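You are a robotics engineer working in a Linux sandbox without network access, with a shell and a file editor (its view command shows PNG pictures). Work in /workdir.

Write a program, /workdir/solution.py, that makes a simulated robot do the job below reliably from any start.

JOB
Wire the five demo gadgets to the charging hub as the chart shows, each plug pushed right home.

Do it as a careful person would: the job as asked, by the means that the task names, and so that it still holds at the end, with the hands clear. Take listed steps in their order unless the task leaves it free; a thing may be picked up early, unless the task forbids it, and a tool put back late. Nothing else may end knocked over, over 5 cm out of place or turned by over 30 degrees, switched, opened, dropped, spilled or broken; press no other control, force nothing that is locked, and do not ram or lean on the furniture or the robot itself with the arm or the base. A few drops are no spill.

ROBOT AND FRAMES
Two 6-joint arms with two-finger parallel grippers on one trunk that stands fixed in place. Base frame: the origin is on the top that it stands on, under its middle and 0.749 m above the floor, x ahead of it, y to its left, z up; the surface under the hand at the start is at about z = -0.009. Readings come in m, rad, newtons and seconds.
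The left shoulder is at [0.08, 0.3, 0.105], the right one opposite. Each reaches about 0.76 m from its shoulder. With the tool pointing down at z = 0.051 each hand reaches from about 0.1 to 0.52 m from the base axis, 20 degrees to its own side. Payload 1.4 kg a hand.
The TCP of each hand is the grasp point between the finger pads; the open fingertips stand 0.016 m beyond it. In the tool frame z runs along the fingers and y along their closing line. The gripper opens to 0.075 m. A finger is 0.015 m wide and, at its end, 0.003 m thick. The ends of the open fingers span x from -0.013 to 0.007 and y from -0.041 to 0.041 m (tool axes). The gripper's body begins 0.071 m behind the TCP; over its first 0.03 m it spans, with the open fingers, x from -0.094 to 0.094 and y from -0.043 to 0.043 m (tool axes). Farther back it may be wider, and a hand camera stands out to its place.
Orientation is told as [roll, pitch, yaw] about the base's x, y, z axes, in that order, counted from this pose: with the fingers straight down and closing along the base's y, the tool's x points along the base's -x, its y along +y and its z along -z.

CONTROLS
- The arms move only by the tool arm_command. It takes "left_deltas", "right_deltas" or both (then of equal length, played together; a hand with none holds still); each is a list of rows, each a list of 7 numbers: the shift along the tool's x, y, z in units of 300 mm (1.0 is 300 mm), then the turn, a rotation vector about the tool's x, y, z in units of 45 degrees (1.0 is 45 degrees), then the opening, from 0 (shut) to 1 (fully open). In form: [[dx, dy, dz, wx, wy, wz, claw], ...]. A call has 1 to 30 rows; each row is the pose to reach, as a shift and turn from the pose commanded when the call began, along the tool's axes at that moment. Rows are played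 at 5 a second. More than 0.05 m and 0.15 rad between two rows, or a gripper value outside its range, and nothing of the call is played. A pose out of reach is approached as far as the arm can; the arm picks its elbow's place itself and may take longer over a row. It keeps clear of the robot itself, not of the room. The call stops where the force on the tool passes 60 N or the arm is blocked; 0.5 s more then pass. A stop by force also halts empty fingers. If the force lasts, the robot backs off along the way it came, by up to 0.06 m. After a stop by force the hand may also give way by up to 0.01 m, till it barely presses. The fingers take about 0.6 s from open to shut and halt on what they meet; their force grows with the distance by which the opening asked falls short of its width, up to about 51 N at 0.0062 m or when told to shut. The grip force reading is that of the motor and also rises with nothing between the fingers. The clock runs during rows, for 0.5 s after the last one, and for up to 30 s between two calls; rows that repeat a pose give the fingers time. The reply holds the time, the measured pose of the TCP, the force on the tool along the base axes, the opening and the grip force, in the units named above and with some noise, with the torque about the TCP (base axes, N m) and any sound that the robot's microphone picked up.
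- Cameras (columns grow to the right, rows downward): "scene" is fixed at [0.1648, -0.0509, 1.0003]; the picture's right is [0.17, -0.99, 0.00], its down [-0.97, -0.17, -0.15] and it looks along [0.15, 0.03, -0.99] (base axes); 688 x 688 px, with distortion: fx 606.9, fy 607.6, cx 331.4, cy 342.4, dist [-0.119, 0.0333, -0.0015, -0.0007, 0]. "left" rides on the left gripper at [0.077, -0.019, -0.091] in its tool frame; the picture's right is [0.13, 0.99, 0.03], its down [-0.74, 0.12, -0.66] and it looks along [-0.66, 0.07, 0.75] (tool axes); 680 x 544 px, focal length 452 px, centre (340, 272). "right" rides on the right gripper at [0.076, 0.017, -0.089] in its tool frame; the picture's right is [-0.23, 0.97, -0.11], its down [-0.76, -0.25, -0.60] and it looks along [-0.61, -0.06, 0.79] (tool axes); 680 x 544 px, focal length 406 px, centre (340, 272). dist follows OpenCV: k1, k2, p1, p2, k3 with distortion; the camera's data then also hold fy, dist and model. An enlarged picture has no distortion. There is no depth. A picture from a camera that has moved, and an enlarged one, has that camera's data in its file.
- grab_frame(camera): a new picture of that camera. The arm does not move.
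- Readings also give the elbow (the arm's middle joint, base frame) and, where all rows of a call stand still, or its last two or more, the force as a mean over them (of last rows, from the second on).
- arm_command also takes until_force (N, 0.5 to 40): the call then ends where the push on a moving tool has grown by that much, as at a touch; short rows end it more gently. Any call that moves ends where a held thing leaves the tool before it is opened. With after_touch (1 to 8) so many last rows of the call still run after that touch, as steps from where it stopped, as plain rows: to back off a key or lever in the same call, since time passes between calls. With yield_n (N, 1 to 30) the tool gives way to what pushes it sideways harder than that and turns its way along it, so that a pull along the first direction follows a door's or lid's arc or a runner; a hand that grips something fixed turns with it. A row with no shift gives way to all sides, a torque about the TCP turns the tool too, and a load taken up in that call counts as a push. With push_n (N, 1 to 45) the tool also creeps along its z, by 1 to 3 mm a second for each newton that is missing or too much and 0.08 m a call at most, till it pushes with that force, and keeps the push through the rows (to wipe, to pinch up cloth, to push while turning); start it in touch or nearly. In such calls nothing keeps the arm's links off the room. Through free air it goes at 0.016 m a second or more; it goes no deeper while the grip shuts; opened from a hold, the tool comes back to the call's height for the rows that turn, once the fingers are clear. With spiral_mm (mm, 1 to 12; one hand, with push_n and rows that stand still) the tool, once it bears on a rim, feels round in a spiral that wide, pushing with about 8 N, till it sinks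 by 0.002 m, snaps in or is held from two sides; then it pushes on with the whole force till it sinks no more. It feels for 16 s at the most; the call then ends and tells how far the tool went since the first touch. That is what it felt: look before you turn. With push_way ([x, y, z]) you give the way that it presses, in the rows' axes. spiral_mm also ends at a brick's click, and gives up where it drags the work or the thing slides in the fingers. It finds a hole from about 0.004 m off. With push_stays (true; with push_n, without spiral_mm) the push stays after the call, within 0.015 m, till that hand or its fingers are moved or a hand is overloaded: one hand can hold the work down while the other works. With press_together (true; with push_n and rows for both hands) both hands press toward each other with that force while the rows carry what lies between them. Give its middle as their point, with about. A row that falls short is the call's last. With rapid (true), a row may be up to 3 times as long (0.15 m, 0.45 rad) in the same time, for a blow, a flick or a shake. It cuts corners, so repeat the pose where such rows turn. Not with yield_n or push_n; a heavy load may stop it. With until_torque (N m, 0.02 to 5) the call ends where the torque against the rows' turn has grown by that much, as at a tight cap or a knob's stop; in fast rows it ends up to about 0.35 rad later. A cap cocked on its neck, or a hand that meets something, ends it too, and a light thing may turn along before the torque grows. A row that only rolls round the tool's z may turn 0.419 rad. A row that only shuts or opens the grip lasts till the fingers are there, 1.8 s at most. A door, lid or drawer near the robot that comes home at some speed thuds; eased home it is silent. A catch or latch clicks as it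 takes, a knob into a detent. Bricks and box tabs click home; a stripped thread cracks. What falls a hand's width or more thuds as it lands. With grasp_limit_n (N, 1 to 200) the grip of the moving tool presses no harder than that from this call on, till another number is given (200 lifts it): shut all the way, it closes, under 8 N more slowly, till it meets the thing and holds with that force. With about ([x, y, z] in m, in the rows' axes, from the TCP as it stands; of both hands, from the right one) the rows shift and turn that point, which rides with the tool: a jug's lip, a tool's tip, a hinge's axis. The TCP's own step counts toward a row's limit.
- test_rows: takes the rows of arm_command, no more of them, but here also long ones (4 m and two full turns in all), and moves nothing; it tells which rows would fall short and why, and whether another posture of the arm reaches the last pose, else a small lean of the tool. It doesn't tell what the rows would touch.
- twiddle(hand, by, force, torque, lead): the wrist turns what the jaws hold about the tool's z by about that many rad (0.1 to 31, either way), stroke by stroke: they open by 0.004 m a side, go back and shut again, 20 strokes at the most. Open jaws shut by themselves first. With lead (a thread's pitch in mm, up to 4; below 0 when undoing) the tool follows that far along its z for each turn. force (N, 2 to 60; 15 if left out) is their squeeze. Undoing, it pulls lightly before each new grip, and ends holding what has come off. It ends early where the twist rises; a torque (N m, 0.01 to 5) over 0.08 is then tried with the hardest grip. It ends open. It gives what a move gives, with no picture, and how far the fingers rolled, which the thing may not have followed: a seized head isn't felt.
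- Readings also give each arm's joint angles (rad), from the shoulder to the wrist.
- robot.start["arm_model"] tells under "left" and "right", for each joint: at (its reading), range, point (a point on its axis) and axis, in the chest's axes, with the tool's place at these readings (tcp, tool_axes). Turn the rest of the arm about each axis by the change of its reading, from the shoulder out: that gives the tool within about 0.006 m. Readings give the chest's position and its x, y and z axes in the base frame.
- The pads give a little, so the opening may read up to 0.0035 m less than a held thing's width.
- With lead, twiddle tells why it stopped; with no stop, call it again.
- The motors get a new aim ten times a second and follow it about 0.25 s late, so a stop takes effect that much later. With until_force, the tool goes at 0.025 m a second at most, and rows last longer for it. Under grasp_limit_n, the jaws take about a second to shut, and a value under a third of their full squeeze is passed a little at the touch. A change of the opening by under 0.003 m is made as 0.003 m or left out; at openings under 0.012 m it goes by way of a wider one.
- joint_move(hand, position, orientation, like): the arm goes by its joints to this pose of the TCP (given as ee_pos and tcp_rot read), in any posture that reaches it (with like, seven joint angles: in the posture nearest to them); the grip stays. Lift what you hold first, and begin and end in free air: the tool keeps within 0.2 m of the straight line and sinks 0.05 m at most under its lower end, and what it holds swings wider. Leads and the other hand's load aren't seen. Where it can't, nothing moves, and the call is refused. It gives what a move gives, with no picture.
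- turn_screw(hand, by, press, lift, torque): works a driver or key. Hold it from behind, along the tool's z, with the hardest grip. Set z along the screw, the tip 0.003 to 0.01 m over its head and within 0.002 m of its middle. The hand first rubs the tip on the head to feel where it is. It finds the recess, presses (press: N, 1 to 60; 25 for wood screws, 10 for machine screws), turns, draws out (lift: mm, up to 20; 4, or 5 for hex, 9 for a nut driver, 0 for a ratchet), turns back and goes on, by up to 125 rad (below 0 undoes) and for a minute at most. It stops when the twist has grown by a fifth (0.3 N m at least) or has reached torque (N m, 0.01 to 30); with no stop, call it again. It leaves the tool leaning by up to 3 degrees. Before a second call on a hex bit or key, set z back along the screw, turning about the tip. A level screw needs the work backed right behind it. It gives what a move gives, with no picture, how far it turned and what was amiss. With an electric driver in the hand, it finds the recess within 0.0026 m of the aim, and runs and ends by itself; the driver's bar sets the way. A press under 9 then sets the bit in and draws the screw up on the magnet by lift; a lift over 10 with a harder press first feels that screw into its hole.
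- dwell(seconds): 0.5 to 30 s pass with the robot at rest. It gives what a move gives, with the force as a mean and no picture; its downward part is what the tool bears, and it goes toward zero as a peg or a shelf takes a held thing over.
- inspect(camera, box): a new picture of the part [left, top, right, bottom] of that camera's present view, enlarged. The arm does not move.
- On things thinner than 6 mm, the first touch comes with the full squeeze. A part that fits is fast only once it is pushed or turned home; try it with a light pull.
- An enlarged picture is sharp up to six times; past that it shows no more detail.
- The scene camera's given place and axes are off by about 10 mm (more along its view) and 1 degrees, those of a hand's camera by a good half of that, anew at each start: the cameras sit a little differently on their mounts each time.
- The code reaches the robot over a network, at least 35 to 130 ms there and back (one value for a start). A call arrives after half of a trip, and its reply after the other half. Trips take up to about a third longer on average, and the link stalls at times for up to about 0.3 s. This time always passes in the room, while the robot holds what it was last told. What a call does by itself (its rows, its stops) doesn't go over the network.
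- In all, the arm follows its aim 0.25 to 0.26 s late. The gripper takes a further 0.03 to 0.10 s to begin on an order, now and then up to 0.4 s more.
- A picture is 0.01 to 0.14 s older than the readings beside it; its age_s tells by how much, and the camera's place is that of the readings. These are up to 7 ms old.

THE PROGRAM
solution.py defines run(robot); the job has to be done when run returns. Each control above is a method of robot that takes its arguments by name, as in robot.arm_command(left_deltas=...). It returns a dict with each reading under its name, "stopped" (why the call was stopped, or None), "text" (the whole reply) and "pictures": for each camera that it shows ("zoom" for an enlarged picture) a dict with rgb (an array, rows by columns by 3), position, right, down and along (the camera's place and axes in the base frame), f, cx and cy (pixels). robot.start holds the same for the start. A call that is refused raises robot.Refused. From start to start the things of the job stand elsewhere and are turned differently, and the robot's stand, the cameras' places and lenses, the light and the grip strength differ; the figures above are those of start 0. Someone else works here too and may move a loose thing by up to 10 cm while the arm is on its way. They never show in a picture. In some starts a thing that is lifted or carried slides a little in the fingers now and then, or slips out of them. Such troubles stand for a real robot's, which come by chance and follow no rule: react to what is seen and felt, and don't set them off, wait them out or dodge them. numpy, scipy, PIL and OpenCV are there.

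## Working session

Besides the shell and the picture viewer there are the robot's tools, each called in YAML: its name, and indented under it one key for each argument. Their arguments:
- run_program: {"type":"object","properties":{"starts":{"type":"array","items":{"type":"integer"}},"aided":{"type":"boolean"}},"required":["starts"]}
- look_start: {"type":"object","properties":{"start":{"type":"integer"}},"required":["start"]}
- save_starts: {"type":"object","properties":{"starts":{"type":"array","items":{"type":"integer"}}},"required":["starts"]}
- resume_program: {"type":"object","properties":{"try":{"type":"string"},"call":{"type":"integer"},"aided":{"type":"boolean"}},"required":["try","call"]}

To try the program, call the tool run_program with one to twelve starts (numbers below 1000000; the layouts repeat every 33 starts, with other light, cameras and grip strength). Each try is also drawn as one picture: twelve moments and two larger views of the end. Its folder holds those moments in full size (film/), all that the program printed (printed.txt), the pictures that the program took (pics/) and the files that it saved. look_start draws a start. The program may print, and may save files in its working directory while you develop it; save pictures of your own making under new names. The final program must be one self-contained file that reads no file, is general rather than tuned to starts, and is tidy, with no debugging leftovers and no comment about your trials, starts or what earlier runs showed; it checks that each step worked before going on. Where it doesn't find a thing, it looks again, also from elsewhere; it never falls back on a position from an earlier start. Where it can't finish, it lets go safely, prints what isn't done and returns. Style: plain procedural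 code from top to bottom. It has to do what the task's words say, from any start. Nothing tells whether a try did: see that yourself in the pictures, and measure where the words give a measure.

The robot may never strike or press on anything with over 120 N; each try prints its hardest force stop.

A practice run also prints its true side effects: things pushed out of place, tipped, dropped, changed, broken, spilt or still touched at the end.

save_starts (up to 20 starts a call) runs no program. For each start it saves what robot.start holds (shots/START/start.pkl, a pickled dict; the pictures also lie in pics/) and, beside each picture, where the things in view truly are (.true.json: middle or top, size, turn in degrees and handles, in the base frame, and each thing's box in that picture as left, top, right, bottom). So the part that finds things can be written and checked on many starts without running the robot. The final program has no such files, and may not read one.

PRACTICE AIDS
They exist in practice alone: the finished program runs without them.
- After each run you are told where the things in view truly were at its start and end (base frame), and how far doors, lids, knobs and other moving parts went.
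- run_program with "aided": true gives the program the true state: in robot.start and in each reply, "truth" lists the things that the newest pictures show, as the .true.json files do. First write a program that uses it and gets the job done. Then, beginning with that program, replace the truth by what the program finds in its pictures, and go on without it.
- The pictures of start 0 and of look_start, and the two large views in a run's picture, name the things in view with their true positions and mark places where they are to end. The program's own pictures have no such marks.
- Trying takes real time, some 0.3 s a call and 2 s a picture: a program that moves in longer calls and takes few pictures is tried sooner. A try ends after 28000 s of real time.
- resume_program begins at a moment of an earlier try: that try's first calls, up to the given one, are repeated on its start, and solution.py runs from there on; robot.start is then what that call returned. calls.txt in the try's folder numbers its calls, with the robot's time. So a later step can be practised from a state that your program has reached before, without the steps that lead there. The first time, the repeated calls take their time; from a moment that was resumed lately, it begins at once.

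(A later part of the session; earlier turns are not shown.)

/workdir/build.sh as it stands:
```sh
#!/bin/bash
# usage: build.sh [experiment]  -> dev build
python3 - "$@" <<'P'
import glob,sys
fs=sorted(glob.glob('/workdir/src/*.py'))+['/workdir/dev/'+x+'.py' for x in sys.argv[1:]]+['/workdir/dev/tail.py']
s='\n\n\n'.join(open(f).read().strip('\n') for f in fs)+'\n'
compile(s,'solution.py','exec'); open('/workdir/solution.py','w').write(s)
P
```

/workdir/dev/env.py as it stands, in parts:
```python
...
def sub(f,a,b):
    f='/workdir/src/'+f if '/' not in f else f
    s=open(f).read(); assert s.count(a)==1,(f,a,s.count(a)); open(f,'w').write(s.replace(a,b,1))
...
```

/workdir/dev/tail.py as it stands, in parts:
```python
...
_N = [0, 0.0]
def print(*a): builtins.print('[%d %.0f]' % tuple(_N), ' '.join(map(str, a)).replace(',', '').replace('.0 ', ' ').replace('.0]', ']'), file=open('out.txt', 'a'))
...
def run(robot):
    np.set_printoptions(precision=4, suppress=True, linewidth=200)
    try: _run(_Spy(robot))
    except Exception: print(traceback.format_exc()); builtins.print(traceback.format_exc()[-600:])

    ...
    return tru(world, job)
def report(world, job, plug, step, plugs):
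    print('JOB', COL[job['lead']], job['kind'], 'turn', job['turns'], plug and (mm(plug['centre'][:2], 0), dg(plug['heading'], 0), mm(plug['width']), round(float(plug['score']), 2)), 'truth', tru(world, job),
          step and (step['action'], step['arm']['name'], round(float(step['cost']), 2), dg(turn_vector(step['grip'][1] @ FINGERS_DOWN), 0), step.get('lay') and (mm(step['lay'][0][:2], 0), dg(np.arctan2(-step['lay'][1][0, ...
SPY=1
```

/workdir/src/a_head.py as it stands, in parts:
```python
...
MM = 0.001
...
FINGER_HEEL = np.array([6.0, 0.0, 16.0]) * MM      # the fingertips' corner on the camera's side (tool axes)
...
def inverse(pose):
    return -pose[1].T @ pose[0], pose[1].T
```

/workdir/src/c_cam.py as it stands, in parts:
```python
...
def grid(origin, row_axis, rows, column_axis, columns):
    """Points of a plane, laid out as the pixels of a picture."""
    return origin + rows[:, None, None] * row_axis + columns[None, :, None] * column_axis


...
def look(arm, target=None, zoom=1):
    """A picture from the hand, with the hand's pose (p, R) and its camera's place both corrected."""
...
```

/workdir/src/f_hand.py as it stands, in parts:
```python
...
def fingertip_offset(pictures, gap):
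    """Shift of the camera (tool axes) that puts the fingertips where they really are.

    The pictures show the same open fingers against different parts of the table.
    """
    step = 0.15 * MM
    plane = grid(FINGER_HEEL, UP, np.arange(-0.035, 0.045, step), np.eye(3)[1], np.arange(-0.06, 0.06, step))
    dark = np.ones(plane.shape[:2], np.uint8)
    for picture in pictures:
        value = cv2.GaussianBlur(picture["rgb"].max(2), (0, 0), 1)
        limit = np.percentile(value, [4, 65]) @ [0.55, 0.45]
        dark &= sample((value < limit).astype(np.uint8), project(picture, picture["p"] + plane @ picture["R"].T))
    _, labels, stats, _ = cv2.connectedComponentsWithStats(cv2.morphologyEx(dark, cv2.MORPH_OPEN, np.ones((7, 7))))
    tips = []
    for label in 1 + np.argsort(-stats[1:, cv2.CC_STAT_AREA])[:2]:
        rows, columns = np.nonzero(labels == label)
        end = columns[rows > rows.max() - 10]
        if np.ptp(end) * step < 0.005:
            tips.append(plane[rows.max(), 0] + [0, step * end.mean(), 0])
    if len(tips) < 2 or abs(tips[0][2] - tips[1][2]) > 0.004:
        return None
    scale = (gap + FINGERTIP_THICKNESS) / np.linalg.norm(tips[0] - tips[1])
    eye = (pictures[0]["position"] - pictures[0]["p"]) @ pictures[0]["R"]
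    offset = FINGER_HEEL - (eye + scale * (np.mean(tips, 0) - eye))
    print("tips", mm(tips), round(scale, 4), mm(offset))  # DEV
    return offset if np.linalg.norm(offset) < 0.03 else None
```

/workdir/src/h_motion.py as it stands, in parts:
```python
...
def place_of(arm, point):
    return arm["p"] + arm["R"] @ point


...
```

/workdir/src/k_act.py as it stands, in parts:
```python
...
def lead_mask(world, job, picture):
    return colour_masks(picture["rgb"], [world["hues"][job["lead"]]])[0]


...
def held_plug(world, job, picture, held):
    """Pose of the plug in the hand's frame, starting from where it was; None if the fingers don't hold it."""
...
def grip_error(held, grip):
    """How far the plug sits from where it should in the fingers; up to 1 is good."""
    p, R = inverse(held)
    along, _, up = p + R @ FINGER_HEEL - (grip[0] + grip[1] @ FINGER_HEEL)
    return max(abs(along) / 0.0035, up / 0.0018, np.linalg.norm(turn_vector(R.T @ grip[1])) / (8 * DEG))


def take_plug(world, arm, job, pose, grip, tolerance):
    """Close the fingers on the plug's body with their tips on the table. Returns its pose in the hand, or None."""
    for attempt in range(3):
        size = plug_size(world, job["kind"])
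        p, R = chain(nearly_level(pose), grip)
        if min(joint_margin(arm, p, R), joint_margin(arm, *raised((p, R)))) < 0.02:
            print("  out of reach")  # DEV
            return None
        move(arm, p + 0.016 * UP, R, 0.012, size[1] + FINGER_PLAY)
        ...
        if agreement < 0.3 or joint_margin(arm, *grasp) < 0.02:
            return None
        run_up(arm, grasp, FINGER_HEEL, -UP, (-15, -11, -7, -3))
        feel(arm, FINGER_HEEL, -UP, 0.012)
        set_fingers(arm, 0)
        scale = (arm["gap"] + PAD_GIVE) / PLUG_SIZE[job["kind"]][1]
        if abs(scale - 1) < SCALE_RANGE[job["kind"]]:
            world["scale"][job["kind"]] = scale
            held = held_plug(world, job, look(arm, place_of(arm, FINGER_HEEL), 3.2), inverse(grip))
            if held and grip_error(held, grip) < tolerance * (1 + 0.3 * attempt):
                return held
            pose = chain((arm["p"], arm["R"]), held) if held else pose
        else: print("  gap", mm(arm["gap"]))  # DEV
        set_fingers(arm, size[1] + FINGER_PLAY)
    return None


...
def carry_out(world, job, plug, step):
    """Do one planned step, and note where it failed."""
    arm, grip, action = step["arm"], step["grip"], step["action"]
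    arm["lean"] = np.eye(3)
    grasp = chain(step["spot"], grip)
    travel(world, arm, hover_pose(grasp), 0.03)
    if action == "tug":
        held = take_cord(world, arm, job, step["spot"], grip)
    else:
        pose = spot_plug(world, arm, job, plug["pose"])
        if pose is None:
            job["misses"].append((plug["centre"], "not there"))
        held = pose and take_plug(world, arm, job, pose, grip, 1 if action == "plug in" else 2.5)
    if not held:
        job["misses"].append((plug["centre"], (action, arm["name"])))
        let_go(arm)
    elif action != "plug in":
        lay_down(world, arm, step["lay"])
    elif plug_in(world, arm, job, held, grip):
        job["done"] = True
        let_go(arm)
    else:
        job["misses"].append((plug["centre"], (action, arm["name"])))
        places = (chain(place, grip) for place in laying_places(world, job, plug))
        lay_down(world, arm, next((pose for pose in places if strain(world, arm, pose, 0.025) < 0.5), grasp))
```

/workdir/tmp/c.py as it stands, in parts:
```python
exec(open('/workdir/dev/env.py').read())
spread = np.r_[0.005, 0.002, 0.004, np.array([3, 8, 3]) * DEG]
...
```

View /workdir/tmp/a.png

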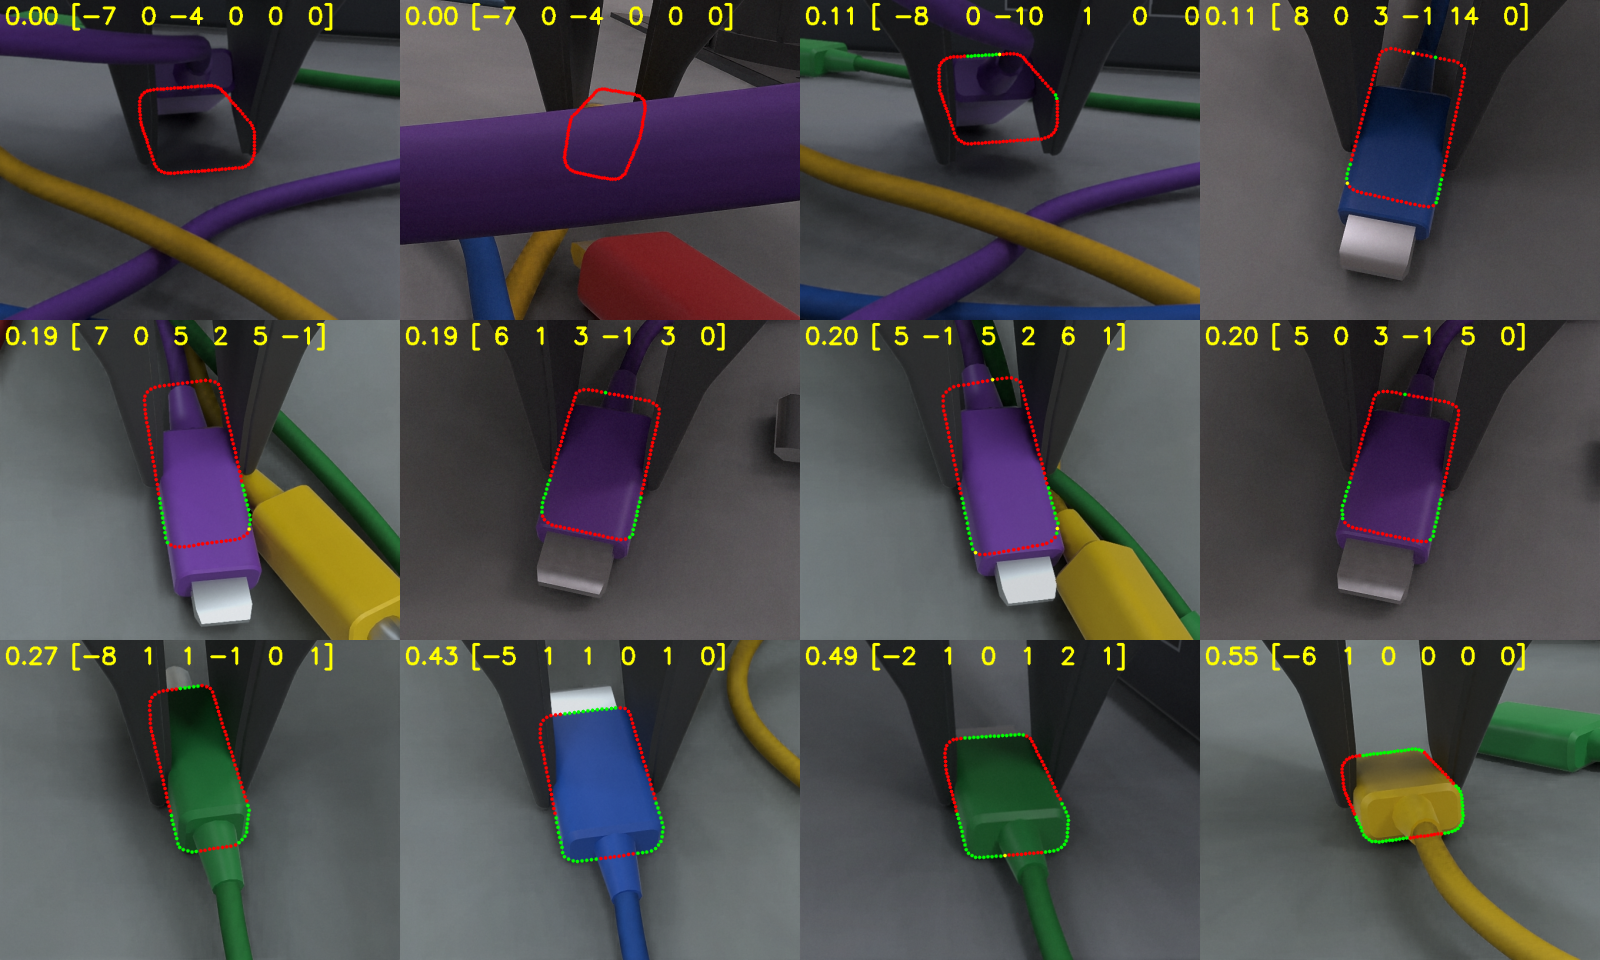

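```bash
cd /workdir && python3 - <<'E'
exec(open('/workdir/dev/env.py').read())
sub('a_head.py','FINGERTIP_THICKNESS','FINGERTIP = np.array([2.5, 0.0, 13.6]) * MM        # where their outline ends in that camera\'s view\nFINGERTIP_THICKNESS')
sub('f_hand.py','grid(FINGER_HEEL,','grid(FINGERTIP,'); sub('f_hand.py','offset = FINGER_HEEL -','offset = FINGERTIP -')
sub('k_act.py','[world["hues"][job["lead"]]])[0]','[world["hues"][job["lead"]]], 0.13)[0]')
sub('k_act.py','def take_plug(world, arm, job, pose, grip, tolerance):','def take_plug(world, arm, job, pose, grip, exactly):')
sub('k_act.py','''            held = held_plug(world, job, look(arm, place_of(arm, FINGER_HEEL), 3.2), inverse(grip))
            if held and grip_error(held, grip) < tolerance * (1 + 0.3 * attempt):''','''            if not exactly:
                return inverse(grip)
            held = held_plug(world, job, look(arm, place_of(arm, FINGER_HEEL), 3.2), inverse(grip))
            if held and grip_error(held, grip) < 1 + 0.3 * attempt:''')
sub('k_act.py','1 if action == "plug in" else 2.5','action == "plug in"')
sub('/workdir/dev/tail.py','''def report(world, job, plug, step, plugs):
''','''def report(world, job, plug, step, plugs):
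    if _N[1] > LIMIT: raise SystemExit
''')
sub('/workdir/dev/tail.py','SPY=1','SPY=1; LIMIT=330')
sub('/workdir/dev/tail.py','    except Exception:','    except SystemExit: print("LIMIT")\n    except Exception:')
sub('/workdir/dev/tail.py','[-600:]','[-200:]')
E
./build.sh
```

```text
(no output)
```

run_program:
  starts: [2,17,31]
  aided: true

```text
start 2: the program ran to its end; ended at 356 s after 344 calls; force stops 0; side effects: none; picture: runs/024_start2/film.png
truly, at the start (base frame, m): yellow lead middle [0.332, -0.041, -0.004]; yellow large plug middle [0.357, 0.099, -0.003], turned 26.0 degrees; yellow round plug middle [0.23, -0.163, -0.002], turned 160.0 degrees; red lead middle [0.149, -0.093, -0.005]; red large plug middle [0.138, 0.067, -0.003], turned 24.0 degrees; red small plug middle [0.175, -0.239, -0.003], turned -124.0 degrees; green lead middle [0.317, -0.11, -0.003]; green large plug middle [0.342, 0.02, -0.003], turned 16.0 degrees; green round plug middle [0.284, -0.263, -0.002], turned 177.0 degrees; blue lead middle [0.349, -0.198, -0.005]; blue large plug middle [0.271, -0.052, -0.003], turned 33.0 degrees; blue small plug middle [0.371, -0.363, -0.003], turned 177.0 degrees; purple lead middle [0.192, -0.019, -0.003]; purple large plug middle [0.292, 0.113, -0.003], turned -45.0 degrees; purple small plug middle [0.17, -0.175, -0.003], turned -166.0 degrees; wiring chart middle [0.62, -0.149, 0.206], turned -97.0 degrees
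truly, at the end (base frame, m): yellow lead middle [0.32, -0.094, 0.002]; yellow large plug middle [0.324, 0.046, -0.003], turned 18.0 degrees; yellow round plug middle [0.198, -0.173, -0.002], turned 107.0 degrees; red lead middle [0.252, -0.181, 0.005]; red large plug middle [0.374, -0.084, 0.012], turned -95.0 degrees; red small plug middle [0.152, -0.314, -0.003], turned 161.0 degrees; green lead middle [0.261, -0.17, 0.008]; green large plug middle [0.369, -0.125, 0.011], turned -95.0 degrees; green round plug middle [0.271, -0.295, -0.002], turned 90.0 degrees; blue lead middle [0.333, -0.196, 0.001]; blue large plug middle [0.366, -0.165, 0.011], turned -95.0 degrees; blue small plug middle [0.352, -0.338, -0.003], turned 1.0 degrees; purple lead middle [0.196, -0.019, -0.005]; purple large plug middle [0.294, 0.113, -0.003], turned -48.0 degrees; purple small plug middle [0.17, -0.179, -0.003], turned -174.0 degrees; front cover middle [0.26, -0.56, 0.002], turned -96.0 degrees

start 17: the program ran to its end; ended at 532 s after 528 calls; force stops 0; side effects: none; picture: runs/024_start17/film.png
truly, at the start (base frame, m): yellow lead middle [0.26, 0.015, 0.002]; yellow large plug middle [0.341, 0.167, 0.002], turned -28.0 degrees; yellow round plug middle [0.175, -0.133, 0.004], turned 149.0 degrees; red lead middle [0.14, 0.057, 0.0]; red large plug middle [0.206, 0.194, 0.002], turned -46.0 degrees; red small plug middle [0.186, -0.08, 0.002], turned -166.0 degrees; green lead middle [0.297, -0.139, 0.0]; green large plug middle [0.33, 0.029, 0.002], turned -12.0 degrees; green round plug middle [0.26, -0.306, 0.003], turned 165.0 degrees; blue lead middle [0.225, -0.054, 0.002]; blue large plug middle [0.255, 0.109, 0.002], turned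 -21.0 degrees; blue small plug middle [0.263, -0.212, 0.002], turned -163.0 degrees; purple lead middle [0.293, 0.031, 0.001]; purple large plug middle [0.27, 0.174, 0.002], turned 60.0 degrees; purple small plug middle [0.351, -0.102, 0.003], turned -158.0 degrees; camera module middle [0.316, -0.458, 0.012], turned -101.0 degrees
truly, at the end (base frame, m): yellow lead middle [0.231, 0.008, 0.002]; yellow large plug middle [0.344, 0.113, 0.002], turned -83.0 degrees; yellow round plug middle [0.176, -0.15, 0.003], turned 170.0 degrees; red lead middle [0.218, -0.02, 0.007]; red large plug middle [0.372, 0.006, 0.017], turned -98.0 degrees; red small plug middle [0.162, -0.109, 0.003], turned -162.0 degrees; green lead middle [0.2, -0.016, 0.01]; green large plug middle [0.314, -0.015, 0.006], turned -73.0 degrees; green round plug middle [0.196, -0.12, 0.005], turned 178.0 degrees; blue lead middle [0.255, -0.077, 0.005]; blue large plug middle [0.356, -0.076, 0.018], turned -102.0 degrees; blue small plug middle [0.261, -0.206, 0.002], turned -170.0 degrees; purple lead middle [0.269, 0.0, 0.011]; purple large plug middle [0.323, -0.031, 0.007], turned -108.0 degrees; purple small plug middle [0.325, -0.092, 0.008], turned -162.0 degrees; front cover middle [0.222, -0.46, 0.008], turned -87.0 degrees

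start 31: the program ran to its end; ended at 443 s after 430 calls; force stops 0; side effects: none; picture: runs/024_start31/film.png
truly, at the start (base frame, m): yellow lead middle [0.312, 0.208, -0.006]; yellow large plug middle [0.275, 0.372, -0.004], turned 3.0 degrees; yellow round plug middle [0.316, 0.037, -0.002], turned 168.0 degrees; red lead middle [0.172, 0.044, -0.006]; red large plug middle [0.194, 0.207, -0.004], turned -14.0 degrees; red small plug middle [0.233, -0.093, -0.004], turned -126.0 degrees; green lead middle [0.355, 0.089, -0.005]; green large plug middle [0.38, 0.251, -0.004], turned -1.0 degrees; green round plug middle [0.321, -0.077, -0.002], turned 167.0 degrees; blue lead middle [0.284, -0.073, -0.006]; blue large plug middle [0.301, 0.086, -0.004], turned -28.0 degrees; blue small plug middle [0.36, -0.214, -0.004], turned -139.0 degrees; purple lead middle [0.212, 0.15, -0.006]; purple large plug middle [0.202, 0.319, -0.004], turned 6.0 degrees; purple small plug middle [0.214, -0.018, -0.004], turned -169.0 degrees; camera module middle [0.388, -0.364, 0.007], turned -92.0 degrees
truly, at the end (base frame, m): yellow lead middle [0.327, 0.161, -0.003]; yellow large plug middle [0.379, 0.147, 0.012], turned -92.0 degrees; yellow round plug middle [0.329, 0.043, -0.002], turned 24.0 degrees; red lead middle [0.172, 0.044, -0.006]; red large plug middle [0.195, 0.207, -0.004], turned -15.0 degrees; red small plug middle [0.233, -0.093, -0.004], turned -126.0 degrees; green lead middle [0.264, 0.066, -0.004]; green large plug middle [0.362, 0.177, -0.004], turned -28.0 degrees; green round plug middle [0.26, -0.063, -0.002], turned -141.0 degrees; blue lead middle [0.298, -0.091, 0.0]; blue large plug middle [0.374, 0.02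, 0.011], turned -91.0 degrees; blue small plug middle [0.355, -0.225, -0.004], turned -130.0 degrees; purple lead middle [0.264, 0.019, -0.002]; purple large plug middle [0.32, -0.04, 0.0], turned -97.0 degrees; purple small plug middle [0.191, -0.035, -0.001], turned 155.0 degrees; chassis middle [0.251, -0.483, 0.003], turned -80.0 degrees
```

```bash
cd /workdir; grep -c snap runs/024_start*/out.txt; sed -n '/JOB/,$p' runs/024_start2/out.txt | head -64 | cut -d' ' -f3- | cut -c1-200
```

```text
runs/024_start17/out.txt:2
runs/024_start2/out.txt:3
runs/024_start31/out.txt:2
JOB green large turn 1 ([345 18] 107 14.5 1.63) truth ([342 20 -3] 106 88) ('plug in' 'right' 0.98 [0 -29 0] None)
  spot [16 2.2 -0.6] [-0.7 -2.1 0.9] 0.91 0.65
  refit [-4.2 -0.8 2.1] [-0.7 0.9 -0.2] 0.91
  run [-0.7 1.2 -2.4] [-0.6 0.7 0.5] [-0.8 -0.2 0.3]
  feel [-0.3 -0.4 -0.9] [0.8 -0.2 -1.8] [0.7 0.2 -2.2]
  held heel [-11.3 0.8 -1.7] [0.6 -29.6 -0.5] 0.44 gap 14.4
  refit [2.9 0.8 -0.7] [0.8 0.8 -1] 0.88
  run [0.6 0.5 4.4] [0.2 1 2.1] [0.4 0.9 1.6]
  feel [-0.9 -1.1 -3.2] [0 -0.8 -3.7] [0.2 -0.4 -5.3] [0.3 -0.1 -5.7] [0.3 -0.1 -5.7]
  held heel [-6 0.9 -5.1] [0.2 -29.4 -1] 0.4 gap 14.4
  lean [-1.3 0.3 -0.2]
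  held heel [-4.8 1.1 -5.3] [0.4 -30 -1.8] 0.41 gap 14.4
  socket [11.5 1.5 -5.5] 0.99
  run [-1.8 -0.6 -0.2] [-0.6 -1.1 -0.7] [1.1 0.8 0.8] [-0.6 0.1 0.1]
  held heel [-4.9 0.7 -5.6] [0.4 -29.8 -0.7] 0.42 gap 14.4
  close [2.6 -2.3 0.2] 0.78
  run [-1.6 -0.8 -2.8] [1.5 0.6 2.6] [-0.5 -0.9 0.4] [-0.4 -0.6 0.5] [-1.9 -0.3 -0.1] [-3 -0.3 -2.6]
  feel [-0.1 0 0]
  touch [-6.1 -0.5 -2.6] ([362 -125 7] -5 89)
  sway [-5.5 -0.4 -2.2] ([362 -125 7] -5 89)
  sway [-5.5 -0.6 -2.4] ([362 -125 7] -5 89)
  push (4 -5.2 -0.6 -2.3) (7 -4.3 -1 -1.5) (10 -3.4 -1.1 -1.6) (13 -2.6 -1.7 -1.0) (16 -1.6 -1.9 -0.7) (20 -0.6 -2.3 -0.1) ([362 -125 7] -5 89)
  rest [-6.9 0.8 -2.5] ([362 -125 8] -5 88)
  run [-1.8 -0.1 -2] [-0.5 0.7 1.6] [-0.4 -2 0.4] [-0.4 -0.2 0]
  held heel [-5 0.7 -5.5] [0.4 -29.9 -0.7] 0.41 gap 14.4
  close [-3.7 0.3 1] 0.98
  run [-0.1 1.1 -1] [-1.3 -1.4 -0.2] [-0 0.1 1.3] [0.3 -0.8 0.3] [0.2 -0.2 0.7] [-0.7 -0.6 -0.7]
  feel [1 -0.6 -0] [1.1 -0.6 -0]
  touch [-2.5 -1.1 0] ([362 -126 11] -6 90)
  sway [-1.8 -0.6 0.3] ([362 -125 10] -5 90)
  sway [-0.8 0.4 1.5] ([363 -124 11] -5 90)
heard: snap
  push (4 0 0.3 1.5) (7 1.4 -0 2.2) (10 2.4 -0.5 2.4) (13 4.4 -0.5 2.6) (16 5.7 -0.7 3.3) (20 10.1 -1.4 3.8) ([369 -124 11] -5 90)
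  rest [4.5 0.8 1.1] ([369 -124 12] -6 89)
RESULT the hub end of lead 3 True
JOB purple large turn 1 ([297 110] 45 14.7 1.67) truth ([292 113 -3] 45 90) ('plug in' 'right' 0 [0 -36 0] None)
  spot [10.3 14.7 -2.8] [1.7 -1.8 1.8] 0.91 0.76
  refit [-1.5 -0.8 4.6] [-0.3 0.4 -0.1] 0.9
  run [0.9 0.4 -0.6] [0.5 -0.4 0.1] [0.7 1 3.6]
  feel [-0.1 -0.2 -0.9] [-0.1 0 -1.5]
  gap 12.9
  refit [0.6 -0.6 0.3] [0.1 -0 -0.7] 0.89
  run [0.7 -1.6 -3.4] [-0.4 -0.8 0.4] [0.4 1.1 5.2]
  feel [0.6 1.1 0.2]
  gap 0.0
  refit [-0.4 -1 0.6] [-0.1 0.3 -0.3] 0.9
  run [0.2 -0.4 -1.4] [1.3 1.6 3.5] [0.6 1 3]
  feel [-0.8 -0.7 -1.6] [-0.9 0 -1.4]
  gap 0.0
RESULT the hub end of lead 5 False
JOB yellow large turn 1 ([363 101] 108 15.9 1.7) truth ([360 105 -3] 108 90) ('shift' 'left' 1.69 [59 -0 170] ([325 16] -104.0))
  spot [-10.9 1.5 -7.9] [-0.8 -12.9 -0.2] 0.84 0.49
  refit [0.6 0.5 1.8] [-0.2 1.3 -0.1] 0.72
  run [2.9 0.3 4.5] [-0.4 0.3 0.6] [0.5 0.1 -0.5]
  feel [-1.2 0.3 -1.7] [-0.8 -0.2 -2.7] [-0.7 0 -2.9]
  feel [0.1 -0.1 -2] [0.2 0.3 -2.7] [0.5 0.7 -4.2] [-0.5 1.3 -6] [-0.2 0.5 -8.3] [0.3 0.9 -10] [0.3 0.7 -11.4] [0.2 0.4 -12.4] [0.1 0.3 -14.2] [0.6 0.4 -15.2] [0.8 0.6 -17.1] [1.1 0.4 -18.3] [-0 1 -20
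RESULT the hub end of lead 1 False
JOB red large turn 1 ([145 66] 113 15 1.67) truth ([138 68 -3] 113 90) ('plug in' 'right' 0 [0 -36 0] None)
  spot [26.9 7.7 -1.8] [-0.3 -3.3 1.6] 0.9 0.77
  refit [-4.4 -1.1 4.4] [-0.4 0.1 -0.1] 0.9
  run [1.4 1.3 -0.5] [0.4 -0.1 0.8] [-0.3 0.3 2.4]
  feel [0.6 -0.1 -0.2] [0.5 1 -0.4]
  held heel [-3.5 0.2 -1.4] [0.1 -36.6 2.3] 0.49 gap 14.1
  refit [0.4 -1.6 1.1] [0.1 -0 -0.4] 0.9
```

```bash
cd /workdir && ls && cat build.sh && wc -l src/*.py && cat src/a_head.py src/b_arm.py src/c_cam.py
```

```text
build.sh
dev
pics
runs
shots
solution.py
src
start0
tmp
v.sh
#!/bin/bash
# usage: build.sh [experiment]  -> dev build
python3 - "$@" <<'P'
import glob,sys
fs=sorted(glob.glob('/workdir/src/*.py'))+['/workdir/dev/'+x+'.py' for x in sys.argv[1:]]+['/workdir/dev/tail.py']
s='\n\n\n'.join(open(f).read().strip('\n') for f in fs)+'\n'
compile(s,'solution.py','exec'); open('/workdir/solution.py','w').write(s)
P
   86 src/a_head.py
  125 src/b_arm.py
   93 src/c_cam.py
  164 src/d_scene.py
  115 src/e_rig.py
  113 src/f_hand.py
   62 src/g_chart.py
  106 src/h_motion.py
  142 src/i_survey.py
  176 src/j_plan.py
  224 src/k_act.py
   37 src/l_run.py
 1443 total
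"""Wire the demo gadgets to the charging hub as the chart shows."""
import cv2
import numpy as np
from scipy import ndimage, optimize
from scipy.spatial.transform import Rotation

MM = 0.001
DEG = np.pi / 180
UP = np.array([0.0, 0.0, 1.0])
FINGERS_DOWN = np.diag([-1.0, 1.0, -1.0])
FULL_OPENING = 0.075
FINGER_HEEL = np.array([6.0, 0.0, 16.0]) * MM      # the fingertips' corner on the camera's side (tool axes)
FINGERTIP = np.array([2.5, 0.0, 13.6]) * MM        # where their outline ends in that camera's view
FINGERTIP_THICKNESS = 2.5 * MM
JOINT_STIFFNESS = np.array([80.0, 80.0, 80.0, 80.0, 10.0, 10.0, 10.0])     # N m / rad
JOINT_DEAD_BAND = np.array([3.5, 9.0, 0.0, 6.0, 3.5, 7.0, 5.0]) * 1e-3     # rad

# Usual proportions of the plugs and their sockets; the scale of each kind is measured in the grip.
# A plug's sizes: its body's length, width, height and edge radius, and the length of its metal.
PLUG_SIZE = {"large": np.array([26.3, 16.0, 8.07, 2.38, 8.6]) * MM,
             "small": np.array([27.05, 13.0, 8.25, 2.39, 6.6]) * MM,
             "round": np.array([26.8, 11.0, 10.95, 2.5, 9.1]) * MM}
SOCKET_SIZE = {"large": np.array([13.0, 5.6]) * MM, "small": np.array([9.5, 3.7]) * MM,
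               "round": np.array([6.7, 6.7]) * MM}
PORT_PITCH = 0.043
PORT_HEIGHT = 0.019
HUB_HEIGHT = 0.036
GADGET_SOCKET = np.array([0.066, 0.105, 0.065])    # behind the hub's face, from one to the next, over the table
LABEL = np.array([-0.008, 0.0, -0.022])            # a gadget's label, from its socket
CHART = np.array([0.2, 0.0, 0.21])                 # where to look for the chart, from the hub
TABLE_MAP = np.moveaxis(np.mgrid[560:20:-1, 480:-480:-1, 2:3][..., 0], 0, -1) * MM
CARRY_HEIGHT = 0.095
HEEL_ON_PLUG = np.array([-6.8, 0.0, -4.0]) * MM    # where the fingers' heel belongs, from the middle of a plug's body
PLUGGING_TILTS = {True: ((36, 0), (29, 0.3), (42, 0.3)), False: ((43, 0),)}
FINGER_PLAY = 0.008
PAD_GIVE = 0.0014
SCALE_RANGE = {"large": 0.08, "small": 0.07, "round": 0.12}
CORD_REACH = 0.19
SOCKET_TRIALS = np.array([[0, 0, 0], [0, 0, 0.8], [0, 0, -0.8], [0, 0, 0], [0, 0, 1.6], [0, 0, -1.6]]) * MM
MOST_TURNS = 4

# The hand as balls (tool x, y, z and radius), and what it has to keep out of as boxes (lowest and highest corner).
FINGER_BALLS = np.array([[5, 1.5, 15, 2], [-6, 1.5, 15, 2], [3, 3, 2, 3], [-18, 3, 2, 3], [2, 4, -10, 4],
                         [-28, 4, -10, 4], [0, 6, -24, 7], [-40, 6, -24, 7], [-3, 9, -38, 9], [-53, 9, -38, 9],
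                         [-6, 13, -58, 13], [-80, 13, -58, 13]]) * MM
HAND_BALLS = np.array([[x, y, -88, 18] for x in (-78, -44, -10) for y in (-28, 28)]
                      + [[30, 0, -100, 18], [60, 0, -105, 18], [-44, 0, -120, 40]]) * MM
STAND_BOXES = [([-0.02, -0.02, -1], [0.02, 0.02, 1]), ([-0.045, -0.045, -1], [0.05, 0.045, 0.04]),    # camera pole
               ([-1, 0.19, -1], [0.105, 0.41, 0.02]), ([-1, 0.25, -1], [0.11, 0.35, 0.15]),           # own base
               ([-1, -0.41, -1], [0.105, -0.19, 0.02]), ([-1, -1, -1], [0.11, -0.22, 0.45])]          # other arm
RIG_BOXES = [([0.058, -0.27, -1], [1, 0.27, 0.05]), ([0.064, -0.25, -1], [1, 0.25, 0.19]),             # riser, gadgets
             ([0.16, -0.36, -1], [1, 0.36, 1])]                                                        # chart


# ---------------------------------------------------------------- geometry

def turn(vector):
    return Rotation.from_rotvec(vector).as_matrix()


def turn_vector(matrix):
    return Rotation.from_matrix(matrix).as_rotvec()


def wrap(angle):
    return (angle + np.pi) % (2 * np.pi) - np.pi


def unit(vector):
    return vector / np.linalg.norm(vector, axis=-1, keepdims=True)


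def attitude(heading, tilt):
    """Tool axes with the fingers closing level and leaning ahead along the heading."""
    return turn(UP * heading) @ turn([0.0, -tilt, 0.0]) @ FINGERS_DOWN




def chain(first, second):
    """Product of two poses, each a place and a rotation."""
    return first[0] + first[1] @ second[0], first[1] @ second[1]


def inverse(pose):
    return -pose[1].T @ pose[0], pose[1].T
# ---------------------------------------------------------------- arms

def make_arm(robot, name):
    """Link lengths, joint zeros and present state of one arm."""
    model = robot.start["arm_model"][name]
    chest = np.array(robot.start["chest position"])
    point, axis = np.array(model["point"]) + chest, np.array(model["axis"])
    tcp, axes = np.array(model["tcp"]) + chest, np.array(model["tool_axes"]).T
    wrist = point[6] + axis[6] * ((point[5] - point[6]) @ axis[6])
    arm = {
        "robot": robot, "name": name, "side": np.sign(point[0, 1]), "base": point[0] * [1, 1, 0],
        "shoulder": (np.linalg.norm((point[1] - point[0])[:2]), point[1, 2]),
        "links": np.linalg.norm(np.diff([point[1], point[3], point[4], wrist], axis=0), axis=1),
        "wrist": axes.T @ (wrist - tcp), "range": np.array(model["range"]), "zero": np.zeros(7),
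        "sign": np.sign([axis[0, 2], -1, 0, -1, -1, axis[5, 0], axis[6, 2]]),
        "opening": FULL_OPENING, "heard": "", "lean": np.eye(3), "camera shift": np.zeros(3),
    }
    arm["zero"] = np.array(model["at"]) - joint_angles(arm, tcp, axes)
    note_readings(arm, robot.start)
    arm["aim"] = arm["p"], arm["R"]
    arm["camera"] = moved(robot.start["pictures"][name], inverse(arm["aim"]))
    return arm


def note_readings(arm, reply):
    name = arm["name"]
    arm["p"] = np.array(reply[name + "_ee_pos"])
    arm["R"] = Rotation.from_euler("xyz", reply[name + "_tcp_rot"]).as_matrix() @ FINGERS_DOWN
    arm["gap"] = reply[name + "_gripper_width"]
    arm["force"] = np.array(reply[name + "_contact_force"])
    arm["t"] = reply["t"]
    arm["heard"] += " ".join(line for line in reply["text"].splitlines() if line.startswith("heard"))


def joint_angles(arm, p, R):
    """Joint angles for a tool pose, or None beyond the arm's length."""
    w = p + R @ arm["wrist"] - arm["base"]
    yaw = np.arctan2(w[1], w[0])
    c, s = np.cos(yaw), np.sin(yaw)
    L = np.array([[c, s, 0], [-s, c, 0], [0, 0, 1]]) @ R
    side, dip = np.arcsin(np.clip(L[1, 2], -1, 1)), np.arctan2(L[2, 2], L[0, 2])
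    upper, fore, link = arm["links"]
    r = np.hypot(w[0], w[1]) - link * np.cos(dip) - arm["shoulder"][0]
    z = w[2] - link * np.sin(dip) - arm["shoulder"][1]
    cosine = (r * r + z * z - upper * upper - fore * fore) / (2 * upper * fore)
    if abs(cosine) > 1:
        return None
    bend = -np.arccos(cosine)
    lift = np.arctan2(z, r) - np.arctan2(fore * np.sin(bend), upper + fore * cosine)
    ahead = np.array([-np.sin(dip), 0, np.cos(dip)])
    roll = np.arctan2(-ahead @ L[:, 1], -ahead @ L[:, 0])
    return arm["zero"] + arm["sign"] * np.array([yaw, lift, 0, bend, dip - lift - bend, side, roll])


def tool_pose(arm, q):
    yaw, lift, _, bend, nod, side, roll = (q - arm["zero"]) * arm["sign"]
    slopes = np.cumsum([lift, bend, nod])
    dip = slopes[2]
    wrist = [arm["shoulder"][0] + arm["links"] @ np.cos(slopes), 0, arm["shoulder"][1] + arm["links"] @ np.sin(slopes)]
    z = np.array([np.cos(side) * np.cos(dip), np.sin(side), np.cos(side) * np.sin(dip)])
    x = turn(-z * roll) @ [np.sin(dip), 0, -np.cos(dip)]
    R = turn(UP * yaw) @ np.column_stack([x, np.cross(z, x), z])
    return turn(UP * yaw) @ wrist + arm["base"] - R @ arm["wrist"], R


def joint_margin(arm, p, R):
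    """Angle left to the nearest joint limit; negative out of reach."""
    q = joint_angles(arm, p, R)
    if q is None:
        return -1.0
    spare = np.minimum(q - arm["range"][:, 0], arm["range"][:, 1] - q)
    return min(spare[arm["sign"] != 0].min(), q[3] - arm["zero"][3] - 0.3)


def play(arm, poses, opening=None):
    """Send the poses as rows. False if the robot stopped short."""
    if opening is not None:
        arm["opening"] = opening
    for first in range(0, len(poses), 30):
        p0, R0 = arm["aim"]
        part = poses[first:first + 30]
        rows = [np.r_[R0.T @ (p - p0) / 0.3, turn_vector(R0.T @ R) / (45 * DEG), arm["opening"] / FULL_OPENING].tolist()
                for p, R in part]
        if min(joint_margin(arm, *pose) for pose in part) < 0: print("OUT OF REACH", arm["name"], [round(joint_margin(arm, *pose), 2) for pose in part], part[-1])  # DEV
        reply = arm["robot"].arm_command(**{arm["name"] + "_deltas": rows})
        note_readings(arm, reply)
        if reply["stopped"]:
            print("STOPPED", reply["text"])  # DEV
            arm["aim"] = arm["p"], arm["R"]
            return False
        arm["aim"] = part[-1]
    return True


def line(start, end, step):
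    """Poses along a straight line, at most one step apart."""
    (p0, R0), (p1, R1) = start, end
    w = turn_vector(R1 @ R0.T)
    count = int(max(np.linalg.norm(p1 - p0) / step, np.linalg.norm(w) / 0.13)) + 1
    return [(p0 + (p1 - p0) * k / count, turn(w * k / count) @ R0) for k in range(1, count + 1)]


def move(arm, p, R=None, step=0.03, opening=None):
    return play(arm, line(arm["aim"], (p, arm["aim"][1] if R is None else R), step), opening)


def swing(arm, start, end, step):
    """Poses of a long move: the wrist turns joint by joint, the tool keeps as straight as the joints allow."""
    q0, q1 = joint_angles(arm, *start), joint_angles(arm, *end)
    if q0 is None or q1 is None:
        return line(start, end, step)
    parts = np.linspace(0, 1, 241)[1:]
    arc = [tool_pose(arm, q0 + (q1 - q0) * t) for t in parts]
    least = min(joint_margin(arm, *start), joint_margin(arm, *end), 0.06) - 0.02
    for straight in (1.0, 0.7, 0.4, 0.0):
        path = [(p + straight * (start[0] + (end[0] - start[0]) * t - p), R) for t, (p, R) in zip(parts, arc)]
        if all(joint_margin(arm, *pose) > least for pose in path[::12]):
            break
    poses = [start]
    for pose, (p, R) in zip(path, path[1:]):
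        if np.linalg.norm(p - poses[-1][0]) > step or np.linalg.norm(R - poses[-1][1]) > 0.195:
            poses.append(pose)
    return poses[1:] + [end]


# ---------------------------------------------------------------- pictures

def project(picture, points):
    """Pixel places of base-frame points."""
    v = np.asarray(points, float) - picture["position"]
    depth = np.maximum(v @ picture["along"], 1e-3)
    x, y = v @ picture["right"] / depth, v @ picture["down"] / depth
    if "dist" in picture:
        k1, k2, p1, p2, k3 = picture["dist"]
        r = x * x + y * y
        s = 1 + r * (k1 + r * (k2 + r * k3))
        x, y = x * s + 2 * p1 * x * y + p2 * (r + 2 * x * x), y * s + p1 * (r + 2 * y * y) + 2 * p2 * x * y
    return np.stack([picture["cx"] + picture["f"] * x, picture["cy"] + picture.get("fy", picture["f"]) * y], -1)


def rays(picture, pixels):
    """Directions through the pixels of a picture without distortion."""
    xy = (np.asarray(pixels, float) - [picture["cx"], picture["cy"]]) / picture["f"]
    return unit(picture["along"] + xy[..., :1] * picture["right"] + xy[..., 1:] * picture["down"])


def sample(image, pixels):
    pixels = pixels.astype(np.float32)
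    return cv2.remap(image, pixels[..., 0], pixels[..., 1], cv2.INTER_LINEAR)


def grid(origin, row_axis, rows, column_axis, columns):
    """Points of a plane, laid out as the pixels of a picture."""
    return origin + rows[:, None, None] * row_axis + columns[None, :, None] * column_axis


def camera_axes(picture):
    return np.column_stack([picture["right"], picture["down"], picture["along"]])


def moved(picture, pose):
    """The picture with its camera carried along by a pose."""
    position, axes = chain(pose, (picture["position"], camera_axes(picture)))
    return dict(picture, position=position, right=axes[:, 0], down=axes[:, 1], along=axes[:, 2])


def enlarge(robot, camera, view, centre, zoom):
    size = np.array(view["rgb"].shape[1::-1])
    corner = np.clip(centre - size / zoom / 2, 0, size - size / zoom)
    box = np.round(np.r_[corner, corner + size / zoom]).astype(int)
    return robot.inspect(camera=camera, box=box.tolist())["pictures"]["zoom"]


def look(arm, target=None, zoom=1):
    """A picture from the hand, with the hand's pose (p, R) and its camera's place both corrected."""
    robot, name, mount = arm["robot"], arm["name"], arm["camera"]
    correction = arm["lean"] @ arm["camera shift"], arm["lean"]
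    if target is None:
        picture = robot.grab_frame(camera=name)["pictures"][name]
    else:
        view = moved(mount, chain((arm["p"], arm["R"]), correction))
        picture = enlarge(robot, name, view, project(view, target), zoom)
    tool = chain((picture["position"], camera_axes(picture)), inverse((mount["position"], camera_axes(mount))))
    picture = moved(moved(picture, inverse(tool)), chain(tool, correction))
    return dict(picture, p=tool[0], R=tool[1] @ arm["lean"], gap=arm["gap"])


def take_tiles(robot, camera, view, points, pixel_size):
    """Enlarged pictures that together cover the points at about that size of pixel."""
    size = np.array(view["rgb"].shape[1::-1])
    points = points.reshape(-1, 3)
    zoom = np.clip(np.median((points - view["position"]) @ view["along"]) / view["f"] / pixel_size, 1.05, 6)
    left = project(view, points)
    left = left[((left > 0) & (left < size)).all(1)]
    span, tiles = 0.94 * size / zoom, []
    while len(left):
        top = left[:, 1].min()
        centre = np.array([left[left[:, 1] < top + span[1], 0].min(), top]) + span / 2
        tiles.append(enlarge(robot, camera, view, centre, zoom))
        left = left[(np.abs(left - centre) > span / 2 + 0.01).any(1)]
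    return tiles


def mosaic(tiles, points):
    """Colours at a grid of points, from tiles brought to one exposure; 0 where none shows them."""
    image = np.zeros(points.shape, np.float32)
    covered = np.zeros(points.shape[:2], bool)
    for tile in tiles:
        pixels = project(tile, points)
        inside = ((pixels > 1) & (pixels < np.array(tile["rgb"].shape[1::-1]) - 2)).all(-1)
        part = sample(tile["rgb"].astype(np.float32), pixels)
        if (inside & covered).sum() > 200:
            part *= image[inside & covered].mean(0) / part[inside & covered].mean(0)
        image[inside & ~covered] = part[inside & ~covered]
        covered |= inside
    return image
```

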